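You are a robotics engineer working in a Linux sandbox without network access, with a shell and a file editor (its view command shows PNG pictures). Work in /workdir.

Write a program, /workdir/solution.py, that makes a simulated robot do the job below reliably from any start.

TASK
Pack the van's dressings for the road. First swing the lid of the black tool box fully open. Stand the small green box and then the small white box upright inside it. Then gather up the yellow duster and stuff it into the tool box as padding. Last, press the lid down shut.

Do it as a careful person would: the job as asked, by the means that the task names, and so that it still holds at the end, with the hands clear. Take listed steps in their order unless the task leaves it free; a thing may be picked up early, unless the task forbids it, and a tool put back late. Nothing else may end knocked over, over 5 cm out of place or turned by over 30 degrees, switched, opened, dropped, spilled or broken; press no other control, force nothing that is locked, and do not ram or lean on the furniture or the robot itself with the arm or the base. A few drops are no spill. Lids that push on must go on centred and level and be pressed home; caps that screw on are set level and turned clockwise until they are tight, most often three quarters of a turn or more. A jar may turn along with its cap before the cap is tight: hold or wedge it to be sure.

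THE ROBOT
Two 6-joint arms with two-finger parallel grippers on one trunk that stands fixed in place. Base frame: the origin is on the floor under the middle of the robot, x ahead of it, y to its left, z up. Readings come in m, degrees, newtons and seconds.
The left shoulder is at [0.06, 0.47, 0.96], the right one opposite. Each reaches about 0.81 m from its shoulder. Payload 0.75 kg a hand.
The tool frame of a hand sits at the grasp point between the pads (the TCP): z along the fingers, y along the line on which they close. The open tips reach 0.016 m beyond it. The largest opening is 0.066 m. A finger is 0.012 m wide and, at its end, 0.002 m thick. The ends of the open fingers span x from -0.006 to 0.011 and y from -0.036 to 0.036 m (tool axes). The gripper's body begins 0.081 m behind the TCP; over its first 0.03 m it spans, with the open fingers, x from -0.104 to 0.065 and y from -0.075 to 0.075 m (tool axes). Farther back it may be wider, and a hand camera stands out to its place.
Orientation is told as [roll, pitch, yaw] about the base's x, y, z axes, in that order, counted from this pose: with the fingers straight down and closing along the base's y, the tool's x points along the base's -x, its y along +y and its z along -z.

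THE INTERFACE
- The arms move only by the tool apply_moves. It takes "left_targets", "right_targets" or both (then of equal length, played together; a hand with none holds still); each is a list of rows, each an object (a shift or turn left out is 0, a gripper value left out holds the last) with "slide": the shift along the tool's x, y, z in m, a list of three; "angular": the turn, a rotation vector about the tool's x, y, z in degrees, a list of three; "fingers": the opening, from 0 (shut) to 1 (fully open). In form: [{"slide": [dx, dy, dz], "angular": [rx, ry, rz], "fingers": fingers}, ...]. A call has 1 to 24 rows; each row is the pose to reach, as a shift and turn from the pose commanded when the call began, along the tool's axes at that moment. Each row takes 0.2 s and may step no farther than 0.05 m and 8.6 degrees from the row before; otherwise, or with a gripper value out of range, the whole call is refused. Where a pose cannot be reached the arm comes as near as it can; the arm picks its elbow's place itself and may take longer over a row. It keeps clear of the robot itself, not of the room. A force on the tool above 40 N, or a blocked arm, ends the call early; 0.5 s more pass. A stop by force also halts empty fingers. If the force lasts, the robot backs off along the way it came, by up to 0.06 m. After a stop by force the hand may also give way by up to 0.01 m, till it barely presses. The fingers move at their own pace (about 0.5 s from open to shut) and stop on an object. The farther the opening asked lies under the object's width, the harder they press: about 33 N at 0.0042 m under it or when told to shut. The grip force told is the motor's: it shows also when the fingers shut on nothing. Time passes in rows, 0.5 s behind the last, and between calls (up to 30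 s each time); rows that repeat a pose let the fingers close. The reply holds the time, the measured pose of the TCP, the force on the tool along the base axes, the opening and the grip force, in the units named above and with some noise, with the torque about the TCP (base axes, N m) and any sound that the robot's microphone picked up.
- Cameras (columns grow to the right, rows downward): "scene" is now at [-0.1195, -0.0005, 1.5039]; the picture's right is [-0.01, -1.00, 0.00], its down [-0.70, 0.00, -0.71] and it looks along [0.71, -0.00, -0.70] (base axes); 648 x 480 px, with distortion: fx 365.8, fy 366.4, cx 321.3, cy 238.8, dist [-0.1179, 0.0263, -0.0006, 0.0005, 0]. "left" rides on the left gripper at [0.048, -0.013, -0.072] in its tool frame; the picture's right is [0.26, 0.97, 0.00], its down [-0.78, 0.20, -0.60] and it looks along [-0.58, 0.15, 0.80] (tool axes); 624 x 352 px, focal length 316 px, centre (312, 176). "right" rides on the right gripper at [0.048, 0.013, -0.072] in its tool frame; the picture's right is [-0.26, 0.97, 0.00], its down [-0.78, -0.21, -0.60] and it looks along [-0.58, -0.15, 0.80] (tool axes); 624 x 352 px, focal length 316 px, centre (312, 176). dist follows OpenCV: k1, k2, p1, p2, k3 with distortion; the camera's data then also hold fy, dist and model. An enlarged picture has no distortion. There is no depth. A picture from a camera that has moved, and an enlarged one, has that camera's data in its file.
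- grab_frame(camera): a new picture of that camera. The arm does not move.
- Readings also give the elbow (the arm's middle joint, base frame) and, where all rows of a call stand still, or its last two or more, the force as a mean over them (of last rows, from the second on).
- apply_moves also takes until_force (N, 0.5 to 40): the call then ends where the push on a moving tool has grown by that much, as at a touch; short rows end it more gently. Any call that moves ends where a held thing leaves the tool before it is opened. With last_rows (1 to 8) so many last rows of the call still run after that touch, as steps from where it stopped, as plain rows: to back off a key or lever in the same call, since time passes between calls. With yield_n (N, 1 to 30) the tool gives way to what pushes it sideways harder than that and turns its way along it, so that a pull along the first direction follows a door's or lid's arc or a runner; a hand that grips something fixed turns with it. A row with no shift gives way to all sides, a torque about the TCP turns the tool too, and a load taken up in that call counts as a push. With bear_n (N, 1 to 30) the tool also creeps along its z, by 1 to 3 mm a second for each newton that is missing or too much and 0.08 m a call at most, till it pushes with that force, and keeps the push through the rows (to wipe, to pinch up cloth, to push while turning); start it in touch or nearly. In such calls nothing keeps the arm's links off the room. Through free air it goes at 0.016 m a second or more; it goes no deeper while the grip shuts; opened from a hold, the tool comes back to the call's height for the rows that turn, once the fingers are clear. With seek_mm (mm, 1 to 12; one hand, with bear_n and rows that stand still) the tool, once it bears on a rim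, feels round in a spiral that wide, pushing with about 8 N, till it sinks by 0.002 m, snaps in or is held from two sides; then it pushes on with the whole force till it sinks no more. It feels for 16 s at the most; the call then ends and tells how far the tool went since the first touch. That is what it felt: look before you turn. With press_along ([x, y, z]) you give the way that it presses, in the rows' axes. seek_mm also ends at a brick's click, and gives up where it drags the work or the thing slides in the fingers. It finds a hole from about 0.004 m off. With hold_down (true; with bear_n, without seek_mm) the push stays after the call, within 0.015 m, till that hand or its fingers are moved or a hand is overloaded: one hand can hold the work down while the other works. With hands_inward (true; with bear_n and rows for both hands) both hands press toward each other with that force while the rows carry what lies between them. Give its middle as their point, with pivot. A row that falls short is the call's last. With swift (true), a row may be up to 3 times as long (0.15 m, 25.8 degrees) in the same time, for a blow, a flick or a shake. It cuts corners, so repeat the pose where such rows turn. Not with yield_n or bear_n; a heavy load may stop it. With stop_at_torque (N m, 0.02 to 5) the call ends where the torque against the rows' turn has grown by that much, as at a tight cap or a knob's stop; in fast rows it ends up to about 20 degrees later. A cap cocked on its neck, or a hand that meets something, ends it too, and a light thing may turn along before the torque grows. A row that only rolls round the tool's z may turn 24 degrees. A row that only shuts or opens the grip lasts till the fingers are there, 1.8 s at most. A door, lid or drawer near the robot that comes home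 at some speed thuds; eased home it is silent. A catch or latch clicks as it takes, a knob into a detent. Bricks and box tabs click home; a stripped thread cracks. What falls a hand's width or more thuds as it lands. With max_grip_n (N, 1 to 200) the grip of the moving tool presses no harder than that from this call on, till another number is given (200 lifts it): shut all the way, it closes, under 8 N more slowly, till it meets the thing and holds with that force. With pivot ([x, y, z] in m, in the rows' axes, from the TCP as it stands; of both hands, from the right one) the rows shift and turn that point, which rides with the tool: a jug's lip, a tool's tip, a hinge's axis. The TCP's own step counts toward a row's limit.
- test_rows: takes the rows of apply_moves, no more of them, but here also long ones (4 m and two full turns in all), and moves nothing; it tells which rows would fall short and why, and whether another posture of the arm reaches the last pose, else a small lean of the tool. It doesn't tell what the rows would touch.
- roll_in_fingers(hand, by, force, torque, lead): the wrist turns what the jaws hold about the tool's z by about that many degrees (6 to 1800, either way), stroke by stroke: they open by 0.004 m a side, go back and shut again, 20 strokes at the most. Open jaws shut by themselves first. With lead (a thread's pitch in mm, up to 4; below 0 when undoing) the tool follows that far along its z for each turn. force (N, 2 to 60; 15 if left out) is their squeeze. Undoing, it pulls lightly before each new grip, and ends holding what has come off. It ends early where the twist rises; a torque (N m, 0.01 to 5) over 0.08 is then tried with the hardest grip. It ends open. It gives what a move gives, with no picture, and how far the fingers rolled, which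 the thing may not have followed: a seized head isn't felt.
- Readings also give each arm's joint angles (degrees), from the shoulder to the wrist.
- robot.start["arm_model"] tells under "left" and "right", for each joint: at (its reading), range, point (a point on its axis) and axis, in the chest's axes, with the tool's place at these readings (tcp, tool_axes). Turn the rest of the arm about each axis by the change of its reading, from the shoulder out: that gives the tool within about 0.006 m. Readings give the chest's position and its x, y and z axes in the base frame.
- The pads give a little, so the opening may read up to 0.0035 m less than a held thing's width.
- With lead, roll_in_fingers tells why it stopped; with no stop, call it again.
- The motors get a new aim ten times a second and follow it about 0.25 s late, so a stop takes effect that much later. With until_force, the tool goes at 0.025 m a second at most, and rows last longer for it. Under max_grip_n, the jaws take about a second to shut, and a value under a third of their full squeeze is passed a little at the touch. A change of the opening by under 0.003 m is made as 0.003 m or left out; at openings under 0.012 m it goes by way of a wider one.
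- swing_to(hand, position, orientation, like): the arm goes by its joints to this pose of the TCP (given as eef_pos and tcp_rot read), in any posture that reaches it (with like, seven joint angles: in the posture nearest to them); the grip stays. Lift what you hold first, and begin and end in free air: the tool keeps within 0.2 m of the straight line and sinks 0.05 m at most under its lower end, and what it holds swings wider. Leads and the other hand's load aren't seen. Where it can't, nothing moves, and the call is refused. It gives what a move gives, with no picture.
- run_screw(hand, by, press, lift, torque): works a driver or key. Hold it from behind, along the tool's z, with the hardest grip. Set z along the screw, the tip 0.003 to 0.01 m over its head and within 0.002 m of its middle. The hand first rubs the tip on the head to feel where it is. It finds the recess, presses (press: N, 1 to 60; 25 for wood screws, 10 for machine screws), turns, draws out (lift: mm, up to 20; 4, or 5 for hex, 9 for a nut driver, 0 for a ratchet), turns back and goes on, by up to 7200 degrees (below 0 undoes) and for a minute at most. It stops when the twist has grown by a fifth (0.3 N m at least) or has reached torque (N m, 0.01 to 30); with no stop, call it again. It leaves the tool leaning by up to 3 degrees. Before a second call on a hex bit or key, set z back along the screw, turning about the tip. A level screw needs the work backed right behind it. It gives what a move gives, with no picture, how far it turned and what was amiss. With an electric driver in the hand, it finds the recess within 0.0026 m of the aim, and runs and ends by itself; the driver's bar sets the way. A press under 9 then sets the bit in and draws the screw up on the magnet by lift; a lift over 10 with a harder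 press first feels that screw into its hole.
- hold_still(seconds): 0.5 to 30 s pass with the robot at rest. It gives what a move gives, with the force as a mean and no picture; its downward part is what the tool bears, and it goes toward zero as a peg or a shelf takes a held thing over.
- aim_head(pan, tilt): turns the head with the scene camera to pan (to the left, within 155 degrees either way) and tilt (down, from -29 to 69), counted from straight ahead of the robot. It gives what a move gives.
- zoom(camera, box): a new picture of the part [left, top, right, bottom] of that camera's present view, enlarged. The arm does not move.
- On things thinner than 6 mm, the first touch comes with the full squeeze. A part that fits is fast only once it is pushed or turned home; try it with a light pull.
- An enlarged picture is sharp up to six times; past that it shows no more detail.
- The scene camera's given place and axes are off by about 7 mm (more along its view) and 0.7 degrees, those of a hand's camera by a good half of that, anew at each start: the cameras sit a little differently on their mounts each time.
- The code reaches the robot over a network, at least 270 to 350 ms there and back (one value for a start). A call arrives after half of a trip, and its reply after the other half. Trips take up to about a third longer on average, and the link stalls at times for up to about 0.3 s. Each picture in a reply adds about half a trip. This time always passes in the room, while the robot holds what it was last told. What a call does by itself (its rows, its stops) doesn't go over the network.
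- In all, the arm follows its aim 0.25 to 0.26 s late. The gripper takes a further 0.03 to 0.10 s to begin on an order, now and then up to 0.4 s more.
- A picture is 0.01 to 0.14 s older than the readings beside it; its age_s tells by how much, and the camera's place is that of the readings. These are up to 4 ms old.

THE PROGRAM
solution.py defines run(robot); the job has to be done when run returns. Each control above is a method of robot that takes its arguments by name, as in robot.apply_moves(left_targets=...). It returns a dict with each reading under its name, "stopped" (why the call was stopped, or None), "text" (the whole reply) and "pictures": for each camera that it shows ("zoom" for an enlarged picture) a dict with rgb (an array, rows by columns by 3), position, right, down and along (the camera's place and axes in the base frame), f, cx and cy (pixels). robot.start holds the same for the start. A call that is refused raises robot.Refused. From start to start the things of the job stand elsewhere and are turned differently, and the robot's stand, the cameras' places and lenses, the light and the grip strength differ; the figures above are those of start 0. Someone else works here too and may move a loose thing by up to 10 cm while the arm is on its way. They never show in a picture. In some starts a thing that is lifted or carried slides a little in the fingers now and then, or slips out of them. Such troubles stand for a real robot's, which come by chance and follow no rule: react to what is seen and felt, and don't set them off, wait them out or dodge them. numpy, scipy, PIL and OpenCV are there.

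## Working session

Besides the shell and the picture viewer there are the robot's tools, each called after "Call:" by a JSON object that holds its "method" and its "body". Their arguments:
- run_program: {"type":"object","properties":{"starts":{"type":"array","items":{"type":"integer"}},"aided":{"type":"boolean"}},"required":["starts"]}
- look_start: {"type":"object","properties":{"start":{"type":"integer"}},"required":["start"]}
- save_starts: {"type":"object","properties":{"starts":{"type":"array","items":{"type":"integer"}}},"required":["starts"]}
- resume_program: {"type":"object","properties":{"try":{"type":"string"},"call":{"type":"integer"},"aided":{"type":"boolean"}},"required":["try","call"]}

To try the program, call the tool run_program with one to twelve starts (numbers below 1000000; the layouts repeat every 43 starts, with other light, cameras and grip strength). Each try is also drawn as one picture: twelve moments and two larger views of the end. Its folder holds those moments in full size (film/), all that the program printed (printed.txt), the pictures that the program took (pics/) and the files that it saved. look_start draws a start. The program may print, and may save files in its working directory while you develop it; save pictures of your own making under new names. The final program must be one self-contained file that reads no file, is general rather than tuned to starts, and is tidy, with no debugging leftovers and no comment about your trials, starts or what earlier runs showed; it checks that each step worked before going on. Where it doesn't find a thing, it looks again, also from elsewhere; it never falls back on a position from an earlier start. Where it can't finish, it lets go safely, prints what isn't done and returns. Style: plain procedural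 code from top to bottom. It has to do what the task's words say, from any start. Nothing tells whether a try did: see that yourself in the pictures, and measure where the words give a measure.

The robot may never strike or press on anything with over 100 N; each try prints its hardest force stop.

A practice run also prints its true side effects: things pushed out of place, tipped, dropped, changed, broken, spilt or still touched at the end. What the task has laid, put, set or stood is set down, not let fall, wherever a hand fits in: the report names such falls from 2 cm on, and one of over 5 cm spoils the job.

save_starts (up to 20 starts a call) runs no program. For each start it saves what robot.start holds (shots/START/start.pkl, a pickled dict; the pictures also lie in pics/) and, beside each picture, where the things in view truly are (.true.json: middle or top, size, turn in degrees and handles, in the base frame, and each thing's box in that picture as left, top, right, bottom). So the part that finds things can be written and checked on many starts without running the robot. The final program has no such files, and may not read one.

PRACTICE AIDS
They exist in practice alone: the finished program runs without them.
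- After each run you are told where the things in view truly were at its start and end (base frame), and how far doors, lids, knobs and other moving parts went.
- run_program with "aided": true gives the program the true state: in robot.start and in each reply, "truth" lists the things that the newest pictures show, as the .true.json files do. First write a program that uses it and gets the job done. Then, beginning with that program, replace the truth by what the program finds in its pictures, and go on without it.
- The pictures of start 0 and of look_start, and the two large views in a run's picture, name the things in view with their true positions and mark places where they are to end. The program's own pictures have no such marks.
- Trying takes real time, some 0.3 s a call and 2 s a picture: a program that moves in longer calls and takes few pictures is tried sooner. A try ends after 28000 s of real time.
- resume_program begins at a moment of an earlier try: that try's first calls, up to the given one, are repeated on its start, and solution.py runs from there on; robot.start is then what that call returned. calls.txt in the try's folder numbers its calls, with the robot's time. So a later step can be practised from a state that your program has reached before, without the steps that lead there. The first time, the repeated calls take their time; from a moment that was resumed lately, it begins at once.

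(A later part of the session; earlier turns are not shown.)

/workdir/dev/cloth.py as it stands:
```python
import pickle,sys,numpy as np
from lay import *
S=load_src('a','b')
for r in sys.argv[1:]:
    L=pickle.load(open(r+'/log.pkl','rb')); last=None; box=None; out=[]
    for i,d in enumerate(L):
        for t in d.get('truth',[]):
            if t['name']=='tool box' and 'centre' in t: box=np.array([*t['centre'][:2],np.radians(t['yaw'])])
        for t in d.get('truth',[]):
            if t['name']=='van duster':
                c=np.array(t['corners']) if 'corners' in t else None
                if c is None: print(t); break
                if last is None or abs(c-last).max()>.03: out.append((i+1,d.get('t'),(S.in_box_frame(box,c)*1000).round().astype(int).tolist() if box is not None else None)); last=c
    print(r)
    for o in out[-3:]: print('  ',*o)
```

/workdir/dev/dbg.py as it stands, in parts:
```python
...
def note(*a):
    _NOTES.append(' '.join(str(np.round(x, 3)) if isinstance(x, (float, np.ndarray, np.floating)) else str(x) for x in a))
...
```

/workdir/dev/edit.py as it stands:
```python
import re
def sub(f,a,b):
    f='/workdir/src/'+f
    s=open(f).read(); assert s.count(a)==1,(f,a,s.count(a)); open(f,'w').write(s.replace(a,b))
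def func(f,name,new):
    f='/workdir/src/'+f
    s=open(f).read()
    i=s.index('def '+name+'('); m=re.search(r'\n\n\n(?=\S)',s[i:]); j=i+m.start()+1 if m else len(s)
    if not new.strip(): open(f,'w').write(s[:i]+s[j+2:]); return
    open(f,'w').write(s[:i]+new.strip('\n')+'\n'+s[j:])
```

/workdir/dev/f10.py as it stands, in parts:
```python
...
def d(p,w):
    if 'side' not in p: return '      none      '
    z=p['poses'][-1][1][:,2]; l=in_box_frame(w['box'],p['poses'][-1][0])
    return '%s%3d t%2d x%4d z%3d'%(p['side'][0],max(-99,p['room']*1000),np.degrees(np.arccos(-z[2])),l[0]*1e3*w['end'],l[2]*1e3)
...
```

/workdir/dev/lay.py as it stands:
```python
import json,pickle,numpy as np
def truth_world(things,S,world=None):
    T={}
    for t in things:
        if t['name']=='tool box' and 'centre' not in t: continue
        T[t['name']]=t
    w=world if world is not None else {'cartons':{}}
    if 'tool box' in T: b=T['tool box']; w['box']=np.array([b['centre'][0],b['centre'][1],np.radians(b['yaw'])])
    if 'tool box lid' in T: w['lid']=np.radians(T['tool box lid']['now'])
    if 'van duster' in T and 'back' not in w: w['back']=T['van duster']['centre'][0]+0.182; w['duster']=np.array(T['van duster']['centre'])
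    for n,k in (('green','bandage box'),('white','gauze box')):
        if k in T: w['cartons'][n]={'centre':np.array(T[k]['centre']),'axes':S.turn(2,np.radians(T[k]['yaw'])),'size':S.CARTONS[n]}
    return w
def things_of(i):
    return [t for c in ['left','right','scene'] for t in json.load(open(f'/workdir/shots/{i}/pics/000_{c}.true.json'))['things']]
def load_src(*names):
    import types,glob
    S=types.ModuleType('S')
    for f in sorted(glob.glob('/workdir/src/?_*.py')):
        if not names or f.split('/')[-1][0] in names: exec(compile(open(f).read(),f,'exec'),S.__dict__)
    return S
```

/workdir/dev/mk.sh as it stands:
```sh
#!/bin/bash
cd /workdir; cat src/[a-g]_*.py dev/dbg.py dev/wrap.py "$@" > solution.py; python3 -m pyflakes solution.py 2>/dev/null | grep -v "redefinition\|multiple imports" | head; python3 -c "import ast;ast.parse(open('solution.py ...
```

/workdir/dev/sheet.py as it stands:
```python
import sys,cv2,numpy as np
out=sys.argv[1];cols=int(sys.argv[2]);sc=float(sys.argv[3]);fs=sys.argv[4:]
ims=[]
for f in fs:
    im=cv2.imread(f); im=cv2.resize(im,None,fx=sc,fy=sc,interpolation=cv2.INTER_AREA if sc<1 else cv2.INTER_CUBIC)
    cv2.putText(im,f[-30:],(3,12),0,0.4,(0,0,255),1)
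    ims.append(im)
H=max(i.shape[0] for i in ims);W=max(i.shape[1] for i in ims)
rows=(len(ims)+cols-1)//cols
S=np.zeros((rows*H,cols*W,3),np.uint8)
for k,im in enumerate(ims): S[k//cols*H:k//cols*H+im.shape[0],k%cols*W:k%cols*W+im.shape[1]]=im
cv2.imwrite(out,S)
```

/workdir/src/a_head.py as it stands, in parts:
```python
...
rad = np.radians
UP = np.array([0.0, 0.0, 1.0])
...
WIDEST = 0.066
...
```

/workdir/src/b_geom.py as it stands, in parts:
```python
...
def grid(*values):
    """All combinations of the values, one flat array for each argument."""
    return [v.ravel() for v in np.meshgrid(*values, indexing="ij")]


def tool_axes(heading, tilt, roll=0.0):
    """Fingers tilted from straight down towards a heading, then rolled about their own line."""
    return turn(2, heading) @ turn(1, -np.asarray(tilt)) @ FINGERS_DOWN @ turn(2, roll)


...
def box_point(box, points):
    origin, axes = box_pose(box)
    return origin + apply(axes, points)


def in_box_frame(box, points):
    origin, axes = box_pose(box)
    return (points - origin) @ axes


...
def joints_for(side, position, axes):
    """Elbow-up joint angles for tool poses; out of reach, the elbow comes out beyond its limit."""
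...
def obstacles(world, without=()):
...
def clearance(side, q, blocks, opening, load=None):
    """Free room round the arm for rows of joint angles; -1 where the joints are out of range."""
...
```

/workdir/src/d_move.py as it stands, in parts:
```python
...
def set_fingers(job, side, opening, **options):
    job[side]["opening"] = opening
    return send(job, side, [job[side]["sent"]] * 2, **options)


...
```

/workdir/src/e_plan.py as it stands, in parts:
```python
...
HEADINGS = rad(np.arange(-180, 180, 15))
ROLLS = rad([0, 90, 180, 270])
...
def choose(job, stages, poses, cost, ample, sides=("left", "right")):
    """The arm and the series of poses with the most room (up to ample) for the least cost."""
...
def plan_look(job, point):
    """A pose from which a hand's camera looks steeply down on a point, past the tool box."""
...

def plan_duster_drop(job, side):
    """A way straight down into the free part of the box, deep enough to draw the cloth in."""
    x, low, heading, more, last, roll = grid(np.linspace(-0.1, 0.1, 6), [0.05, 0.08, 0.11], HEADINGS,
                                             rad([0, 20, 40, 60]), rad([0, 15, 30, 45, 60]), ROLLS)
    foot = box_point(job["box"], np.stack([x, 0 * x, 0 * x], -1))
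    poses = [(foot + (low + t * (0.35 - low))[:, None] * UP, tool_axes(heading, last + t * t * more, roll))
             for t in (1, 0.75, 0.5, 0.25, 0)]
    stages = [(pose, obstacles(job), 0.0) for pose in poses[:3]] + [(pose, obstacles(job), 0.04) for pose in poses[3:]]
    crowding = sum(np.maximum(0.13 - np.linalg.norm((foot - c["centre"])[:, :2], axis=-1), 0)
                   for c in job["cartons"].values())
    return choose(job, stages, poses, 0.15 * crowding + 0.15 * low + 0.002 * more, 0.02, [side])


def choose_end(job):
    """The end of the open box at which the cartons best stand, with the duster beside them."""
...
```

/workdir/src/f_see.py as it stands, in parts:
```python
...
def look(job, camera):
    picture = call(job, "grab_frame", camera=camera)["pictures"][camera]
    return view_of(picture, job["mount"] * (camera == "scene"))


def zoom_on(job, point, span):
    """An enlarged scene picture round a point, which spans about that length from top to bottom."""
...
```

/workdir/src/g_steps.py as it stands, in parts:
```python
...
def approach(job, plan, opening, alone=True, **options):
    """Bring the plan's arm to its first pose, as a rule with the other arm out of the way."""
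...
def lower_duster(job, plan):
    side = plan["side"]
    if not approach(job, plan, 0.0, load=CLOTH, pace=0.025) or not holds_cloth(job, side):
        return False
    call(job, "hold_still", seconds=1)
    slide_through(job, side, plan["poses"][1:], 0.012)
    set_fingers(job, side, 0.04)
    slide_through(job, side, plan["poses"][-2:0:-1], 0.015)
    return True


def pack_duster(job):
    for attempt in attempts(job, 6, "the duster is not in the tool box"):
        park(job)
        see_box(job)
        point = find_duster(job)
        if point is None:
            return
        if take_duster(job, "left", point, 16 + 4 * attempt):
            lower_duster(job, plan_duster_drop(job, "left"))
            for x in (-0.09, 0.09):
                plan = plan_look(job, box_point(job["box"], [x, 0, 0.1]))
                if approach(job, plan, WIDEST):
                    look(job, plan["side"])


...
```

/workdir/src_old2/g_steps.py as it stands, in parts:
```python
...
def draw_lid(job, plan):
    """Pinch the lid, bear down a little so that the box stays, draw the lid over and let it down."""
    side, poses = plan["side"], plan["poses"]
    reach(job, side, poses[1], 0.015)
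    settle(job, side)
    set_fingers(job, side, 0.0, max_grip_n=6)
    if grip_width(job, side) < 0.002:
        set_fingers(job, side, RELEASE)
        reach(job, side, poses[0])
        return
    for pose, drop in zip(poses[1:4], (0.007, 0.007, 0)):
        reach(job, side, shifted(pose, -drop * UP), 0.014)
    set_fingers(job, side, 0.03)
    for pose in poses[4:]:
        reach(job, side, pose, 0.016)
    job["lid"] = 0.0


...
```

```bash
cd /workdir/dev && cat > f11.py <<'EOF'
from f10 import *
import pickle
W={**pickle.load(open('/tmp/w0.pkl','rb')),**pickle.load(open('/tmp/w1.pkl','rb'))}
def drop(job, side):
    x, y, low, heading, more, last, roll = grid(np.linspace(-0.12, 0.12, 7), [-0.025,0,0.025], [0.05, 0.08, 0.11], HEADINGS,
                                             rad([0, 20, 40, 60]), rad([0, 15, 30, 45, 60, 70]), ROLLS)
    foot = box_point(job["box"], np.stack([x, y, 0 * x], -1))
    poses = [(foot + (low + t * (0.35 - low))[:, None] * UP, tool_axes(heading, last + t * t * more, roll))
             for t in (1, 0.75, 0.5, 0.25, 0)]
    stages = [(pose, obstacles(job), 0.0) for pose in poses[:3]] + [(pose, obstacles(job), 0.025) for pose in poses[3:]]
    crowding = sum(np.maximum(0.13 - np.linalg.norm((foot - c["centre"])[:, :2], axis=-1), 0)
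                   for c in job["cartons"].values())
    p=choose(job, stages, poses, 0.15 * crowding + 0.15 * low + 0.002 * more+0.2*np.abs(y), 0.02, [side])
    k=p['index']; p['st']=[int(1000*clearance(p['side'],joints_for(p['side'],P[0][k],P[1][k]),b,o)[0]) for P,b,o in stages]
    p['y']=y[k]; p['h']=np.degrees([heading[k],more[k],roll[k]]).round()
    return p
for i in (0,4,5,9,14,26,34,40,21,35):
    w=W[i]; t=time.time(); p=drop(w,'left'); print(i,w['box'].round(2),d(p,w),p['st'],p['y'],p['h'],np.degrees(joints_for('left',*p['poses'][-1])).round(),'%.1f'%(time.time()-t))
EOF
python3 f11.py; python3 sheet.py /tmp/a.jpg 3 0.7 ../shots/{0,4,5,26,34,40}/pics/000_scene.png
```

```text
0 [0.44 0.01 0.87] l -1 t59 x-119 z109 [14, 22, 22, 18, -1] 0.0 [-105.   60.  180.] [-22.  43.  56. -61.  79. -85.] 2.9
4 [0.44 0.05 0.96] l -1 t59 x-120 z109 [30, 31, 24, 18, -1] 0.0 [-105.   40.  180.] [-18.  36.  68. -61.  81. -79.] 3.7
5 [0.45 0.06 1.54] l 20 t59 x  40 z109 [77, 67, 56, 46, 20] 0.0 [-90.   0.   0.] [-27.  22.  94. -70.  56. 101.] 1.8
9 [0.44 0.04 1.55] l 23 t29 x  40 z 79 [81, 73, 53, 35, 23] 0.0 [-105.   60.    0.] [-35.  31.  69. -30.  71.  77.] 1.4
14 [0.43 0.04 1.61] l 28 t29 x  40 z 79 [83, 72, 59, 40, 28] 0.0 [-90.  40.   0.] [-38.  24.  81. -28.  59.  63.] 1.2
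26 [0.44 0.02 0.  ] l 26 t29 x 120 z109 [94, 83, 71, 56, 26] 0.0 [  0.  40. 180.] [-71.  25.  74.  30.  73. 103.] 2.3
34 [0.49 0.04 1.5 ] l 20 t45 x  40 z109 [68, 58, 41, 28, 20] 0.0 [-90.  40. 270.] [-30.  31.  70. -44.  62. -14.] 1.9
40 [0.48 0.1  1.61] l 14 t59 x   0 z109 [54, 44, 35, 29, 14] 0.0 [-90.  20.   0.] [-25.  27.  85. -67.  58.  98.] 2.3
21 [0.44 0.08 1.54] l 23 t14 x-120 z 79 [103, 80, 63, 35, 23] 0.0 [-90.  40. 180.] [ -29.   19.   85.  -14.   69. -115.] 1.1
35 [0.51 0.02 3.  ] l 17 t59 x -80 z109 [78, 82, 71, 58, 17] 0.0 [-15.  40.   0.] [-49.  43.  56.  52.  38. -64.] 1.1
```

View /tmp/a.jpg

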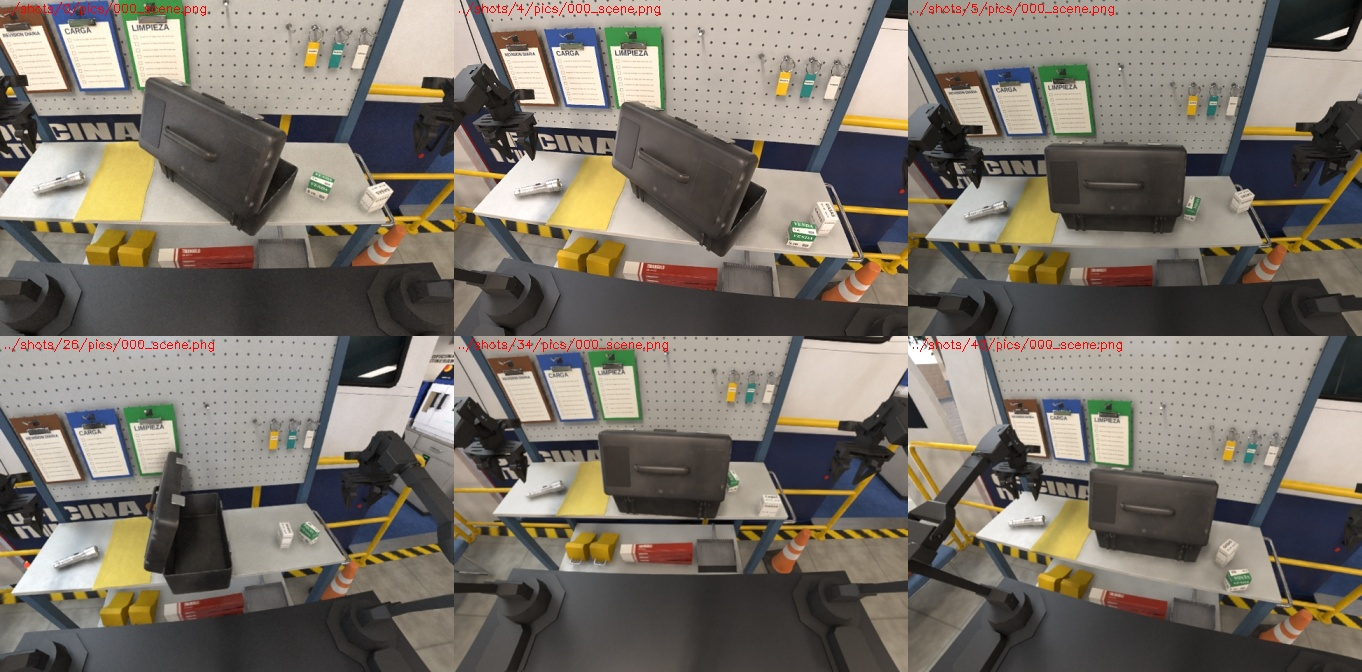

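```bash
cd /workdir/dev && python3 cloth.py ../runs/0{05,06,07,08,09,10,11,12}_* 2>&1 | cut -c1-170; ls ../runs/011_start19/pics ../runs/012_start2/pics | tr '\n' ' '
```

```text
Traceback (most recent call last):
  File "/workdir/dev/cloth.py", line 5, in <module>
    L=pickle.load(open(r+'/log.pkl','rb')); last=None; box=None; out=[]
                  ~~~~^^^^^^^^^^^^^^^^^^^
FileNotFoundError: [Errno 2] No such file or directory: '../runs/005_start2/log.pkl'
../runs/011_start19/pics: 000_left.json 000_left.png 000_right.json 000_right.png 000_scene.json 000_scene.png 014_scene.json 014_scene.png 015_left.json 015_left.png 031_scene.json 031_scene.png 032_left.json 032_left.png 047_scene.json 047_scene.png 048_left.json 048_left.png 051_scene.json 051_scene.png  ../runs/012_start2/pics: 000_left.json 000_left.png 000_right.json 000_right.png 000_scene.json 000_scene.png 004_scene.json 004_scene.png 006_scene.json 006_scene.png 007_zoom.json 007_zoom.png 017_zoom.json 017_zoom.png 018_zoom.json 018_zoom.png 023_right.json 023_right.png 044_right.json 044_right.png 045_zoom.json 045_zoom.png 050_right.json 050_right.png 068_right.json 068_right.png 071_zoom.json 071_zoom.png 072_scene.json 072_scene.png 093_left.json 093_left.png 096_zoom.json 096_zoom.png 097_scene.json 097_scene.png 098_zoom.json 098_zoom.png 108_zoom.json 108_zoom.png 124_zoom.json 124_zoom.png 
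```

```bash
cd /workdir/dev && python3 - <<'EOF'
from edit import *
func('e_plan.py','plan_duster_drop','''
def plan_duster_drop(job, side):
    """A way straight down into the free part of the box, deep enough to draw the cloth in."""
    x, low, heading, more, last, roll = grid(np.linspace(-0.1, 0.1, 9), [0.05, 0.08, 0.11, 0.14], HEADINGS,
                                             rad([0, 20, 40, 60]), rad([0, 15, 30, 45, 60]), ROLLS)
    foot = box_point(job["box"], np.stack([x, 0 * x, 0 * x], -1))
    poses = [(foot + (low + t * (0.35 - low))[:, None] * UP, tool_axes(heading, last + t * t * more, roll))
             for t in (1, 0.75, 0.5, 0.25, 0)]
    stages = [(pose, obstacles(job), 0.0) for pose in poses[:3]] + [(pose, obstacles(job), 0.03) for pose in poses[3:]]
    crowding = sum(np.maximum(0.11 - np.linalg.norm((foot - c["centre"])[:, :2], axis=-1), 0)
                   for c in job["cartons"].values())
    cost = 0.15 * crowding + 0.3 * np.maximum(np.abs(x) - 0.075, 0) + 0.15 * low + 0.002 * more
    return choose(job, stages, poses, cost, 0.02, [side])
''')
sub('g_steps.py','''            for x in (-0.09, 0.09):
                plan = plan_look(job, box_point(job["box"], [x, 0, 0.1]))
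                if approach(job, plan, WIDEST):
                    look(job, plan["side"])
''','')
sub('g_steps.py','set_fingers(job, side, 0.04)','set_fingers(job, side, 0.03)')
EOF
cat > dusterlooks.py <<'EOF'
_lower = lower_duster
_hold = call
def call(job, control, **a):
    r = _hold(job, control, **a)
    if control == 'hold_still': zoom_on(job, box_point(job["box"], 0.2 * UP), 0.6)
    return r
def lower_duster(job, plan):
    note('DROP room', plan['room'], in_box_frame(job['box'], plan['poses'][-1][0]))
    r = _lower(job, plan)
    for x in (-0.07, 0.07):
        plan = plan_look(job, box_point(job["box"], [x, 0, 0.1]))
        if approach(job, plan, WIDEST):
            look(job, plan["side"])
    return r
EOF
./mk.sh dev/dusterlooks.py
```

```text
(no output)
```

Call:
{"method": "run_program", "body": {"starts": [43,49,44,73], "aided": true}}

```text
start 43: the program ran to its end; ended at 290 s after 117 calls; force stops 0; side effects: gauze box tipped; van duster on the floor; picture: runs/019_start43/film.png
truly, at the start (base frame, m): tool box lid middle [0.363, 0.076, 1.12], turned to 68.0 degrees (shut 0.0, open 105.0); bandage box middle [0.404, -0.296, 0.912], turned -122.0 degrees; gauze box middle [0.35, -0.454, 0.92], turned 109.0 degrees; van duster middle [0.473, 0.35, 0.881], its own corners [[0.284, 0.446, 0.882], [0.296, 0.244, 0.881], [0.654, 0.26, 0.881], [0.643, 0.462, 0.881]], 100% lying open; tool box middle [0.443, 0.008, 0.941], turned 50.0 degrees; torch middle [0.42, 0.55, 0.902], turned -70.0 degrees; gate key middle [0.641, -0.405, 1.25], turned -90.0 degrees; loading list board middle [0.641, 0.4, 1.242], turned -90.0 degrees; kiosk key middle [0.641, -0.33, 1.25], turned -90.0 degrees; daily check board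 middle [0.641, 0.6, 1.242], turned -90.0 degrees; ramp key middle [0.641, -0.255, 1.25], turned -90.0 degrees; cleaning list board middle [0.641, 0.2, 1.242], turned -90.0 degrees
truly, at the end (base frame, m): tool box lid middle [0.444, 0.007, 1.047], turned to -0.0 degrees (shut 0.0, open 105.0); van duster middle [0.257, 0.46, 0.015], its own corners [[0.209, 0.522, 0.001], [0.248, 0.569, 0.003], [0.233, 0.316, 0.005], [0.165, 0.472, 0.001]], 34% lying open; tool box middle [0.443, 0.008, 0.941], turned 50.0 degrees; torch middle [0.42, 0.55, 0.902], turned -70.0 degrees; gate key middle [0.641, -0.405, 1.25], turned -90.0 degrees; loading list board middle [0.641, 0.4, 1.242], turned -90.0 degrees; kiosk key middle [0.641, -0.33, 1.25], turned -90.0 degrees; daily check board middle [0.641, 0.6, 1.242], turned -90.0 degrees; ramp key middle [0.641, -0.255, 1.25], turned -90.0 degrees; cleaning list board middle [0.641, 0.2, 1.242], turned -90.0 degrees
truly, parts that move: tool box lid turns from 0 (shut) to 105 (open) degrees: 68 at the start, -0 to 105 on the way, -0 at the end

start 49: the program ran to its end; ended at 557 s after 220 calls; force stops 0; side effects: none; picture: runs/019_start49/film.png
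truly, at the start (base frame, m): tool box lid middle [0.397, -0.065, 1.12], turned to 68.0 degrees (shut 0.0, open 105.0); bandage box middle [0.348, -0.142, 0.912], turned 53.0 degrees; tool box top [0.391, 0.04, 0.884], turned -177.0 degrees; gauze box middle [0.405, -0.308, 0.92], turned 141.0 degrees; van duster middle [0.423, 0.45, 0.881], its own corners [[0.234, 0.546, 0.882], [0.246, 0.344, 0.881], [0.604, 0.36, 0.881], [0.593, 0.562, 0.881]], 100% lying open; tool box middle [0.391, 0.04, 0.941], turned -177.0 degrees; loading list board middle [0.591, 0.5, 1.242], turned -90.0 degrees; torch middle [0.37, 0.65, 0.902], turned -70.0 degrees; gate key middle [0.591, -0.305, 1.25], turned -90.0 degrees; cleaning list board middle [0.591, 0.3, 1.242], turned -90.0 degrees; daily check board middle [0.591, 0.7, 1.242], turned -90.0 degrees; kiosk key middle [0.591, -0.23, 1.25], turned -90.0 degrees; ramp key middle [0.591, -0.155, 1.25], turned -90.0 degrees
truly, at the end (base frame, m): tool box lid middle [0.391, 0.042, 1.047], turned to -0.0 degrees (shut 0.0, open 105.0); bandage box middle [0.257, 0.03, 0.916], turned -11.0 degrees; tool box top [0.391, 0.041, 0.884], turned -177.0 degrees; gauze box middle [0.344, 0.02, 0.924], turned -27.0 degrees; van duster middle [0.453, 0.046, 0.908], its own corners [[0.466, 0.071, 0.885], [0.414, 0.031, 0.892], [0.457, -0.034, 0.886], [0.461, 0.106, 0.885]], 24% lying open; tool box middle [0.391, 0.041, 0.941], turned -177.0 degrees; loading list board middle [0.591, 0.5, 1.242], turned -90.0 degrees; torch middle [0.37, 0.65, 0.902], turned -70.0 degrees; gate key middle [0.591, -0.305, 1.25], turned -90.0 degrees; cleaning list board middle [0.591, 0.3, 1.242], turned -90.0 degrees; daily check board middle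 [0.591, 0.7, 1.242], turned -90.0 degrees; kiosk key middle [0.591, -0.23, 1.25], turned -90.0 degrees; ramp key middle [0.591, -0.155, 1.25], turned -91.0 degrees
truly, parts that move: tool box lid turns from 0 (shut) to 105 (open) degrees: 68 at the start, -0 to 105 on the way, -0 at the end

start 44: the program ran to its end; ended at 434 s after 167 calls; force stops 0; side effects: none; picture: runs/019_start44/film.png
truly, at the start (base frame, m): tool box lid middle [0.389, -0.006, 1.12], turned to 68.0 degrees (shut 0.0, open 105.0); bandage box middle [0.512, -0.235, 0.912], turned 176.0 degrees; gauze box middle [0.382, -0.324, 0.92], turned 174.0 degrees; van duster middle [0.523, 0.35, 0.881], its own corners [[0.334, 0.446, 0.882], [0.346, 0.244, 0.881], [0.704, 0.26, 0.881], [0.693, 0.462, 0.881]], 100% lying open; tool box middle [0.491, 0.019, 0.941], turned 104.0 degrees; torch middle [0.47, 0.55, 0.902], turned -70.0 degrees; gate key middle [0.691, -0.405, 1.25], turned -90.0 degrees; loading list board middle [0.691, 0.4, 1.242], turned -90.0 degrees; kiosk key middle [0.691, -0.33, 1.25], turned -90.0 degrees; daily check board middle [0.691, 0.6, 1.242], turned -90.0 degrees
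truly, at the end (base frame, m): tool box lid middle [0.492, 0.019, 1.047], turned to -0.0 degrees (shut 0.0, open 105.0); bandage box middle [0.456, 0.143, 0.916], turned -73.0 degrees; gauze box middle [0.498, 0.065, 0.924], turned 156.0 degrees; van duster middle [0.492, -0.085, 0.901], its own corners [[0.472, -0.059, 0.887], [0.441, -0.081, 0.887], [0.548, -0.09, 0.891], [0.484, -0.053, 0.885]], 28% lying open; tool box middle [0.491, 0.019, 0.941], turned 104.0 degrees; torch middle [0.47, 0.55, 0.902], turned -70.0 degrees; gate key middle [0.691, -0.405, 1.25], turned -90.0 degrees; loading list board middle [0.691, 0.4, 1.242], turned -90.0 degrees; kiosk key middle [0.691, -0.33, 1.25], turned -90.0 degrees; daily check board middle [0.691, 0.6, 1.242], turned -90.0 degrees
truly, parts that move: tool box lid turns from 0 (shut) to 105 (open) degrees: 68 at the start, -0 to 105 on the way, -0 at the end

start 73: the program ran to its end; ended at 490 s after 169 calls; force stops 1, the hardest at 60 N; side effects: none; picture: runs/019_start73/film.png
truly, at the start (base frame, m): tool box lid middle [0.49, 0.025, 1.12], turned to 68.0 degrees (shut 0.0, open 105.0); bandage box middle [0.247, -0.248, 0.912], turned -14.0 degrees; tool box top [0.385, 0.033, 0.884], turned -94.0 degrees; gauze box middle [0.317, -0.344, 0.92], turned -27.0 degrees; van duster middle [0.373, 0.4, 0.881], its own corners [[0.184, 0.496, 0.882], [0.196, 0.294, 0.881], [0.554, 0.31, 0.881], [0.543, 0.512, 0.881]], 100% lying open; tool box middle [0.385, 0.033, 0.941], turned -94.0 degrees; loading list board middle [0.541, 0.45, 1.242], turned -90.0 degrees; gate key middle [0.541, -0.355, 1.25], turned -90.0 degrees; torch middle [0.32, 0.6, 0.902], turned -70.0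 degrees; kiosk key middle [0.541, -0.28, 1.25], turned -90.0 degrees; daily check board middle [0.541, 0.65, 1.242], turned -90.0 degrees; cleaning list board middle [0.541, 0.25, 1.242], turned -90.0 degrees; ramp key middle [0.541, -0.205, 1.25], turned -90.0 degrees
truly, at the end (base frame, m): tool box lid middle [0.338, 0.047, 1.047], turned to -0.0 degrees (shut 0.0, open 105.0); tool box top [0.339, 0.047, 0.884], turned -96.0 degrees; gauze box middle [0.304, 0.007, 0.924], turned 127.0 degrees; van duster middle [0.352, 0.125, 0.898], its own corners [[0.378, 0.157, 0.89], [0.293, 0.132, 0.885], [0.314, 0.075, 0.888], [0.412, 0.127, 0.885]], 29% lying open; tool box middle [0.339, 0.047, 0.941], turned -96.0 degrees; loading list board middle [0.541, 0.45, 1.242], turned -90.0 degrees; gate key middle [0.541, -0.355, 1.25], turned -90.0 degrees; torch middle [0.32, 0.6, 0.902], turned -70.0 degrees; kiosk key middle [0.541, -0.28, 1.25], turned -90.0 degrees; daily check board middle [0.541, 0.65, 1.242], turned -90.0 degrees; cleaning list board middle [0.565, 0.25, 1.242], turned -90.0 degrees; ramp key middle [0.541, -0.205, 1.25], turned -90.0 degrees
truly, parts that move: tool box lid turns from 0 (shut) to 105 (open) degrees: 68 at the start, -0 to 105 on the way, -0 at the end
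```

```bash
cd /workdir/dev && cat ../runs/019_start43/printed.txt | head; python3 showlog.py ../runs/019_start43 17 100 | cut -c1-150 | grep -v "flat\|fitbox"
```

```text
   # lid_overlap -> -0.262
17 zoom scene
   # fit green up [ 0.404 -0.293  0.912] 58 0.95
18 zoom scene
   # fit white up [ 0.35  -0.453  0.92 ] 108 0.85
   # choose_end -> -1
   # TAKE green right room 0.033
19 ap r 58.9 [298 -472 1155] e [-2 -2 -2] F [7 0 4] g65.7/0
20 ap r 61.8 [390 -312 991] e [-3 -1 -3] F [3 0 7] g65.7/0
21 ap r 63.0 [392 -311 991] e [-2 -1 -4] F [-12 -7 -5] g65.7/0
22 ap r 64.2 [393 -310 993] e [0 0 -1] F [-2 0 -7] g65.7/0
23 grab_frame right
   # fit green up [ 0.407 -0.294  0.905] 57 0.87
24 ap r 67.3 [409 -293 967] e [2 2 0] F [-9 -5 0] g65.7/0
25 ap r 69.4 [405 -295 931] e [-1 0 -3] F [0 0 6] g65.7/0
26 ap r 70.8 [405 -295 919] e [-2 0 -3] F [2 0 6] g65.7/0
27 ap r 72.0 [407 -295 921] e [1 0 -2] F [-11 -5 -1] g65.7/0
28 ap r 74.6 [408 -295 922] e [2 -1 -1] F [-5 -2 2] g38.8/11 G[406 -298 913]-123/0
29 ap r 76.0 [407 -296 958] e [1 -1 -5] F [1 0 -9] g38.8/11 G[405 -298 949]-123/1
   # take_carton green -> True
   # STAND green room 0.022 [ 0.363 -0.083  0.917]
30 ap r 81.8 [423 -101 1088] e .. F [-14 -13 -10] g38.8/11 G[427 -102 1080]6/20
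31 ap r 83.8 [362 -83 1033] e [-2 1 -1] F [-13 -17 -9] g38.8/11 G[363 -85 1025]35/4
32 ap r 86.0 [361 -84 984] e [-1 0 -9] F [13 17 3] g38.8/11 G[363 -86 976]35/4
33 ap r 87.8 [361 -84 958] e [-2 0 -4] F [1 3 6] g38.8/12 G[362 -86 949]35/4
34 ap r 91.9 [361 -84 925] e [-2 0 -36] F [3 4 10] g38.8/11 G[362 -85 917]34/3
35 sw r 93.0 [361 -84 925] e [0 0 0] F [0 1 3] g38.8/11
36 ap r 94.4 [361 -84 925] e [0 0 -1] F [7 8 3] g55.9/0 G[361 -84 916]34/0
37 ap r 96.6 [363 -84 1030] e [0 0 -4] F [-9 -10 -8] g55.9/0
   # stand_carton green -> True
   # plan_look right room 0.032 pick None cpu 0.0
38 ap r 97.9 [363 -84 1030] e [0 0 -3] F [-4 -3 -2] g65.7/0
39 ap r 100.8 [386 -92 1004] e [0 -2 -7] F [-10 -11 -3] g65.7/0
40 ap r 102.0 [387 -91 1004] e [1 -1 -6] F [1 1 -6] g65.7/0
41 ap r 103.3 [388 -90 1011] e [2 0 1] F [9 10 0] g65.7/0
42 grab_frame right
   # fit green up [ 0.364 -0.083  0.912] 37 0.59
43 ap r 110.8 [376 -382 1138] e .. F [13 5 7] g65.7/0
44 ap r 113.8 [298 -470 1153] e [-2 0 -4] F [12 1 8] g65.7/0
45 zoom scene
   # fit green up [ 0.364 -0.099  0.912] 164 0.73
   # TAKE white right room 0.048
46 ap r 121.7 [333 -406 987] e [-1 -1 -4] F [1 -1 7] g65.7/0
47 ap r 123.0 [334 -404 990] e [0 1 -1] F [2 -1 -8] g65.7/0
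48 grab_frame right
   # fit white up [ 0.361 -0.455  0.924] 117 0.76
49 ap r 126.5 [349 -435 985] e [-2 1 -2] F [10 6 2] g65.7/0
50 ap r 129.0 [355 -450 956] e [-3 0 -3] F [-1 1 7] g65.7/0
51 ap r 130.6 [359 -456 945] e [-3 0 -3] F [0 2 7] g65.7/0
52 ap r 131.8 [362 -456 947] e [0 0 -1] F [-9 -2 -2] g65.7/0
53 ap r 134.9 [362 -456 947] e [1 0 -1] F [-8 -3 1] g38.8/10 W[356 -452 920]114/0
54 ap r 136.5 [361 -457 986] e [-1 -1 -2] F [1 0 -10] g38.8/10 W[354 -452 959]115/1
   # take_carton white -> True
   # STAND white room 0.02 [ 0.391 -0.024  0.924]
55 ap r 142.4 [403 -36 1068] e [12 -11 19] F [-12 -14 -8] g38.8/10 W[402 -43 1043]-120/7
56 ap r 143.6 [389 -27 1048] e [-2 -2 -1] F [-10 -12 -4] g38.8/9 W[387 -35 1024]-117/4
57 ap r 145.7 [389 -25 1010] e [-2 0 2] F [3 4 10] g38.8/10 G[360 -89 916]34/0 W[387 -35 987]-116/4
58 ap r 147.3 [389 -24 977] e [-2 0 0] F [3 3 8] g38.8/10 G[348 -113 916]35/0 W[386 -38 964]-115/39
59 ap r 151.4 [389 -24 976] e [-2 1 0] F [2 4 7] g38.8/9 W[386 -38 963]-114/40
60 sw r 152.4 [389 -24 976] e [0 0 -1] F [5 6 0] g38.8/9 W[386 -38 963]-115/41
61 ap r 153.9 [389 -24 976] e [0 -1 -1] F [6 6 1] g55.9/0 G[349 -112 916]35/0 W[396 -3 917]145/90 box[443 8 941]50/0
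62 ap r 155.7 [392 -26 1046] e [1 -1 -3] F [0 1 -8] g55.9/0
   # stand_carton white -> True
   # plan_look right room 0.032 pick None cpu 0.0
63 ap r 157.2 [392 -26 1046] e [1 -1 -2] F [0 1 -8] g65.7/0
64 ap r 160.3 [383 -58 1014] e [0 0 -1] F [-16 -16 -7] g65.7/0
65 grab_frame right
   # fit white up [ 0.394 -0.007  0.915] 63 0.71
66 ap r 166.4 [298 -471 1154] e [-1 -1 -4] F [11 0 7] g65.7/0
67 zoom scene
68 grab_frame scene
   # find_duster -> [0.455 0.36  0.88 ]
   # plan_duster_lift left left room 0.023 pick None cpu 0.1
69 ap l 171.3 [451 360 955] e [-3 0 -1] F [4 0 6] g66.1/0
70 ap l 172.5 [453 359 955] e [-2 -1 -2] F [-15 4 -3] g66.1/0
71 ap l 174.1 [452 360 903] e [-3 0 -2] F [4 -1 7] g66.1/0
72 ap l 176.9 [455 359 898] e [0 -1 -6] F [2 0 21] g66.1/0
73 ap l 179.6 [456 360 897] e [1 -1 -8] F [5 0 20] g0.0/24
74 sw l 180.7 [456 359 897] e [0 0 0] F [4 -1 5] g0.0/24
75 ap l 182.4 [453 360 954] e [-2 0 -2] F [-3 1 -8] g0.0/24
   # take_duster left -> False
76 ap l 185.2 [298 469 1157] e [-1 -1 -1] F [0 -2 -10] g0.0/24
77 zoom scene
78 grab_frame scene
   # find_duster -> [0.46  0.335 0.88 ]
   # plan_duster_lift left left room 0.021 pick None cpu 0.1
79 ap l 189.2 [298 469 1157] e [-1 0 0] F [0 0 -2] g66.1/0
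80 ap l 191.8 [438 356 953] e [-2 1 -3] F [4 0 7] g66.1/0
81 ap l 193.1 [440 355 954] e [0 0 -2] F [-16 5 -6] g66.1/0
82 ap l 194.7 [439 355 903] e [-1 0 -2] F [2 -1 7] g66.1/0
83 ap l 197.5 [445 354 897] e [5 -1 -8] F [10 -3 25] g65.7/0
84 ap l 201.4 [446 355 897] e [7 0 -8] F [9 -2 24] g1.9/31
85 sw l 202.6 [446 355 897] e [0 0 1] F [4 -1 5] g1.9/31
86 ap l 206.2 [440 356 1155] e [0 0 -1] F [0 -1 -8] g1.9/30
   # take_duster left -> True
   # DROP room -0.0 [0.1  0.   0.11]
   # lower_duster -> False
   # plan_look right room 0.059 pick None cpu 0.0
87 ap l 210.5 [299 472 1154] e [0 2 -2] F [12 -1 9] g1.9/31
88 ap r 214.6 [424 -83 1062] e [0 0 -1] F [-18 -13 -6] g65.7/0
89 grab_frame right
   # plan_look right room 0.051 pick None cpu 0.0
90 ap r 218.3 [478 18 1064] e [0 0 1] F [-12 -11 -3] g65.7/0
91 grab_frame right
92 ap r 223.7 [298 -470 1154] e [-1 0 -4] F [11 2 8] g65.7/0
93 zoom scene
94 grab_frame scene
   # find_duster -> [0.475 0.685 0.88 ]
   # plan_duster_lift left left room 0.058 pick None cpu 0.1
95 ap l 227.7 [299 472 1155] e [-1 2 -2] F [-1 0 -2] g66.1/0
96 ap l 230.9 [474 686 956] e [0 0 0] F [-16 -9 -2] g66.1/0
97 ap l 232.6 [473 685 902] e [-1 1 -2] F [4 2 7] g66.1/0
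98 ap l 235.4 [474 686 896] e [-1 1 -8] F [2 0 29] g65.7/0
99 ap l 238.0 [470 697 896] e [-5 12 -9] F [-8 2 28] g0.0/23
100 sw l 239.1 [469 696 896] e [0 0 1] F [2 2 5] g0.0/24
```

View /workdir/runs/019_start43/film.png

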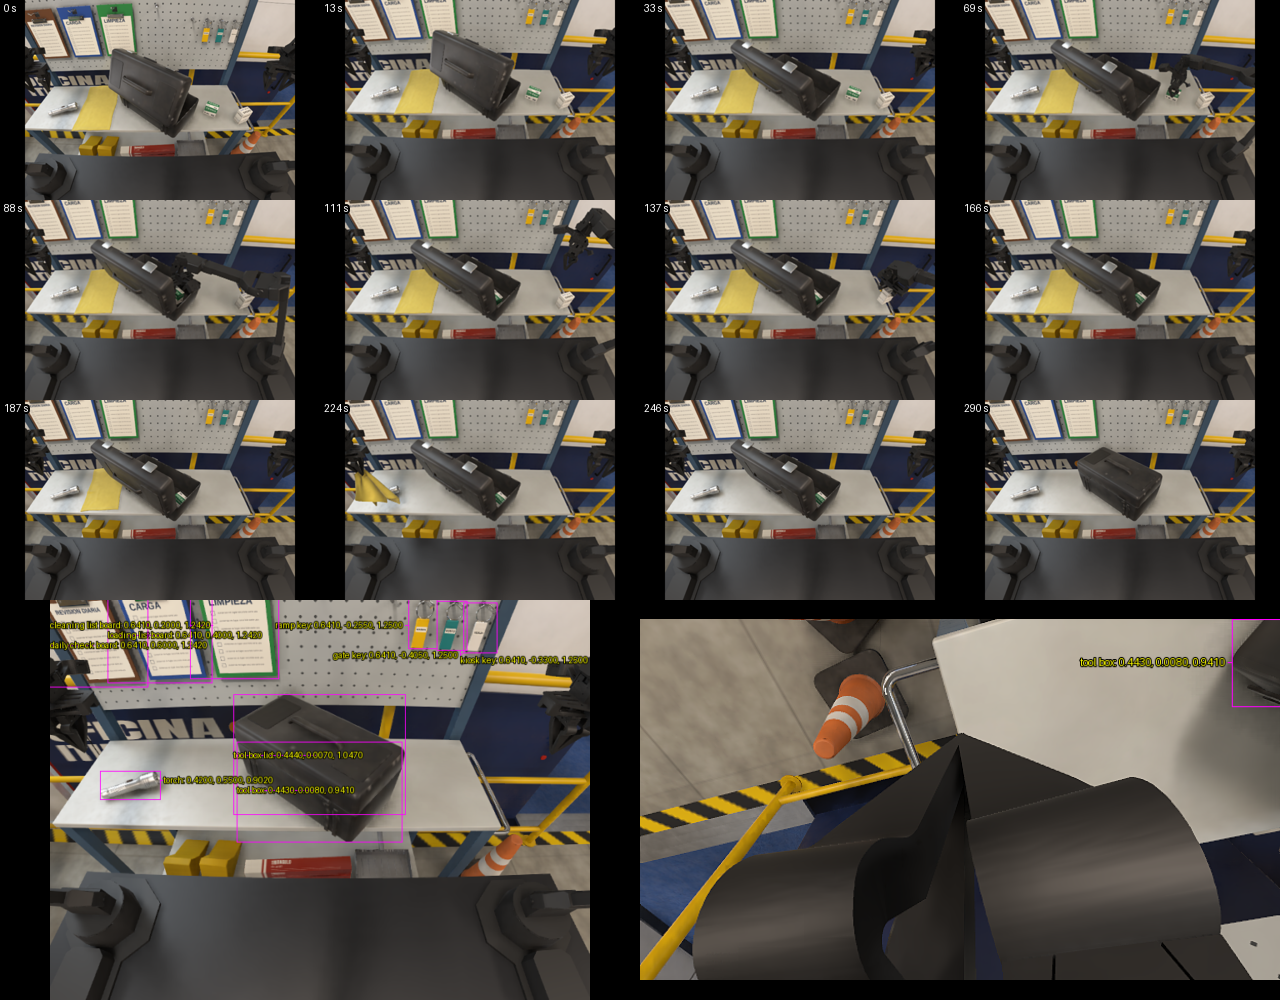

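```bash
cd /workdir/dev && ls ../runs/019_start43/pics | grep png | tr '\n' ' '; python3 sheet.py /tmp/a.jpg 2 1.0 $(ls ../runs/019_start43/pics/*_right.png | grep -v 000_ | head -6); for r in 49 44 73; do echo == $r; python3 showlog.py ../runs/019_start$r | grep "# fit \|TAKE\|STAND\|take_\|stand_\|DROP\|lower_\|find_dus\|stopped\|draw_\|press_lid ->" | grep -v flat | cut -c1-190; done
```

```text
000_left.png 000_right.png 000_scene.png 004_scene.png 006_scene.png 007_zoom.png 008_zoom.png 009_zoom.png 020_zoom.png 021_zoom.png 022_zoom.png 029_right.png 054_right.png 058_zoom.png 062_right.png 083_right.png 086_zoom.png 087_scene.png 097_zoom.png 098_scene.png 111_right.png 113_right.png 116_zoom.png 117_scene.png 127_zoom.png 128_scene.png 129_zoom.png 135_zoom.png == 49
   # fit green up [ 0.353 -0.159  0.912] 166 0.58
   # fit white up [ 0.404 -0.308  0.92 ] 143 0.84
   # fit green up [ 0.417 -0.316  0.912] 142 0.37
   # fit green up [0.431 0.128 0.912] 44 0.24
   # fit green up [0.19  0.3   0.912] 134 0.22
   # fit green up [-0.186 -0.415  0.866] 77 0.15
   # fit green up [-0.191 -0.051  0.866] 38 0.15
   # fit green up [ 0.339 -0.118  0.905] 47 0.82
   # fit white up [ 0.404 -0.308  0.92 ] 143 0.84
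   # TAKE green right room 0.0
   # fit green up [ 0.404 -0.107  0.918] 147 0.90
   # take_carton green -> False
   # fit green up [ 0.425 -0.099  0.912] 4 0.31
   # fit green up [ 0.417 -0.316  0.912] 142 0.37
   # fit green up [0.429 0.128 0.912] 44 0.24
   # fit green up [0.189 0.3   0.912] 134 0.22
   # fit green up [-0.186 -0.415  0.866] 77 0.15
   # fit green up [-0.191 -0.051  0.866] 38 0.15
   # fit green up [ 0.353 -0.134  0.921] 48 0.91
   # TAKE green right room 0.007
   # fit green up [ 0.392 -0.101  0.918] 137 0.94
   # take_carton green -> False
   # fit green up [ 0.397 -0.1    0.912] 4 0.30
   # fit green up [ 0.417 -0.316  0.912] 142 0.37
   # fit green up [0.428 0.128 0.912] 45 0.23
   # fit green up [0.19  0.299 0.912] 136 0.22
   # fit green up [-0.186 -0.415  0.866] 77 0.15
   # fit green up [-0.191 -0.051  0.866] 38 0.15
   # fit green up [ 0.342 -0.123  0.913] 40 0.81
   # TAKE green right room 0.002
   # fit green up [ 0.41  -0.103  0.917] 52 0.88
   # take_carton green -> False
   # fit green up [ 0.425 -0.099  0.912] 4 0.31
   # fit green up [ 0.417 -0.316  0.912] 142 0.37
   # fit green up [0.427 0.127 0.912] 44 0.24
   # fit green up [0.189 0.3   0.912] 134 0.22
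   # fit green up [-0.186 -0.415  0.866] 77 0.15
   # fit green up [-0.191 -0.051  0.866] 38 0.15
   # fit green up [ 0.353 -0.134  0.921] 47 0.90
   # TAKE green right room 0.008
   # fit green up [ 0.396 -0.103  0.917] 135 0.94
   # take_carton green -> False
   # fit green up [ 0.397 -0.101  0.912] 3 0.30
   # fit green up [ 0.417 -0.316  0.912] 142 0.37
   # fit green up [0.429 0.128 0.912] 45 0.24
   # fit green up [0.19  0.3   0.912] 134 0.22
   # fit green up [-0.186 -0.415  0.866] 77 0.15
   # fit green up [-0.191 -0.051  0.866] 38 0.15
   # fit green up [ 0.344 -0.121  0.912] 52 0.82
   # TAKE green right room 0.008
   # fit green up [ 0.355 -0.154  0.912] 49 0.93
   # take_carton green -> False
   # fit green up [ 0.34  -0.179  0.912] 136 0.26
   # fit green up [ 0.417 -0.316  0.912] 142 0.37
   # fit green up [0.427 0.127 0.912] 44 0.23
   # fit green up [0.19  0.3   0.912] 133 0.22
   # fit green up [-0.186 -0.415  0.866] 77 0.15
   # fit green up [-0.191 -0.051  0.866] 38 0.15
   # fit green up [ 0.352 -0.138  0.919] 49 0.85
   # TAKE green right room 0.009
   # fit green up [ 0.358 -0.149  0.916] 51 0.89
   # take_carton green -> True
   # STAND green room 0.008 [0.07  0.    0.865]
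   # stand_carton green -> True
   # fit green up [ 0.055 -0.002  0.866] 118 0.93
   # TAKE green left room 0.021
   # fit green up [0.059 0.005 0.857] 115 0.84
   # take_carton green -> True
   # STAND green room 0.022 [0.263 0.036 0.917]
   # stand_carton green -> True
   # fit green up [0.256 0.034 0.913] -10 0.98
   # TAKE white right room 0.048
   # fit white up [ 0.4   -0.305  0.917] 140 0.87
   # take_carton white -> True
   # STAND white room 0.023 [ 0.07  -0.1    0.873]
   # stand_carton white -> True
   # fit white up [ 0.074 -0.108  0.873] 91 0.98
   # TAKE white left room 0.026
   # fit white up [ 0.081 -0.104  0.864] 92 0.86
   # take_carton white -> True
   # STAND white room 0.021 [0.348 0.023 0.924]
   # stand_carton white -> True
   # fit white up [0.343 0.026 0.922] 152 0.93
   # find_duster -> [0.425 0.45  0.88 ]
   # take_duster left -> True
   # DROP room 0.022 [-0.075 -0.     0.08 ]
   # lower_duster -> True
   # find_duster -> None
   # press_lid -> True
== 44
   # fit green up [ 0.509 -0.242  0.912] 157 0.70
   # fit white up [ 0.379 -0.32   0.92 ] -6 0.78
   # fit green up [ 0.513 -0.244  0.912] 157 0.29
   # fit green up [ 0.517 -0.29   0.912] 157 0.22
   # fit green up [0.507 0.092 0.912] 10 0.22
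   # fit green up [0.506 0.515 0.912] 36 0.20
   # fit green up [-0.171 -0.437  0.866] 30 0.15
   # fit green up [-0.195 -0.067  0.866] 36 0.15
   # fit green up [ 0.508 -0.23   0.91 ] 176 0.96
   # fit white up [ 0.381 -0.32   0.92 ] -5 0.80
   # TAKE green right room 0.02
   # fit green up [ 0.516 -0.234  0.907] -1 0.94
   # take_carton green -> True
   # STAND green room 0.034 [ 0.07  -0.1    0.865]
   # stand_carton green -> True
   # fit green up [ 0.064 -0.1    0.866] 135 0.96
   # TAKE green left room 0.028
   # fit green up [ 0.068 -0.092  0.868] 132 0.90
   # take_carton green -> True
   # STAND green room 0.02 [0.456 0.144 0.917]
   # stand_carton green -> True
   # fit green up [0.455 0.147 0.917] 106 0.76
   # TAKE white right room 0.032
   # fit white up [ 0.376 -0.329  0.914] 175 0.89
   # take_carton white -> True
   # STAND white room 0.023 [ 0.07  -0.1    0.873]
   # stand_carton white -> True
   # fit white up [ 0.063 -0.103  0.873] 88 0.98
   # TAKE white left room 0.025
   # fit white up [ 0.069 -0.106  0.87 ] 88 0.81
   # take_carton white -> True
   # STAND white room 0.02 [0.51  0.071 0.924]
   # stand_carton white -> True
   # fit white up [0.495 0.064 0.925] 153 0.90
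   # find_duster -> [0.505 0.365 0.88 ]
   # take_duster left -> True
   # DROP room 0.032 [-0.075  0.     0.14 ]
   # lower_duster -> True
   # find_duster -> None
   # press_lid -> True
== 73
   # fit green up [ 0.246 -0.245  0.912] 165 0.90
   # fit white up [ 0.318 -0.343  0.92 ] 152 0.89
   # fit green up [ 0.247 -0.245  0.912] -14 0.88
   # fit white up [ 0.318 -0.343  0.92 ] 152 0.90
   # TAKE green right room 0.02
   # fit green up [ 0.251 -0.251  0.909] 168 0.95
   # take_carton green -> True
   # STAND green room 0.021 [ 0.358 -0.089  0.917]
   # stand_carton green -> True
   # fit green up [ 0.355 -0.09   0.914] 119 0.85
   # TAKE white right room 0.048
   # fit white up [ 0.309 -0.345  0.919] 157 0.80
   # take_carton white -> False
   # fit white up [ 0.318 -0.343  0.92 ] 152 0.90
   # TAKE white right room 0.048
   # fit white up [ 0.309 -0.345  0.92 ] 158 0.79
   # take_carton white -> False
   # fit white up [ 0.318 -0.343  0.92 ] 152 0.90
   # TAKE white right room 0.048
   # fit white up [ 0.33  -0.349  0.927] 155 0.80
   # take_carton white -> True
   # STAND white room 0.02 [ 0.31  -0.004  0.924]
   # stand_carton white -> True
   # fit white up [ 0.312 -0.001  0.917] 128 0.87
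   # find_duster -> [0.375 0.405 0.88 ]
   # take_duster left -> True
   # DROP room 0.02 [-0.075 -0.     0.05 ]
   # lower_duster -> True
   # find_duster -> None
   # draw_lid -> True
127 ap r 359.2 [467 -189 1183] e [-12 -52 -2] F [8 1 8] g0.0/0 lid71.4 stops so far: 1, the hardest at 60 N stopped in row 3 (right hand): the force on the tool passed its limit at 60 N (the
   # draw_lid -> True
   # press_lid -> True
```

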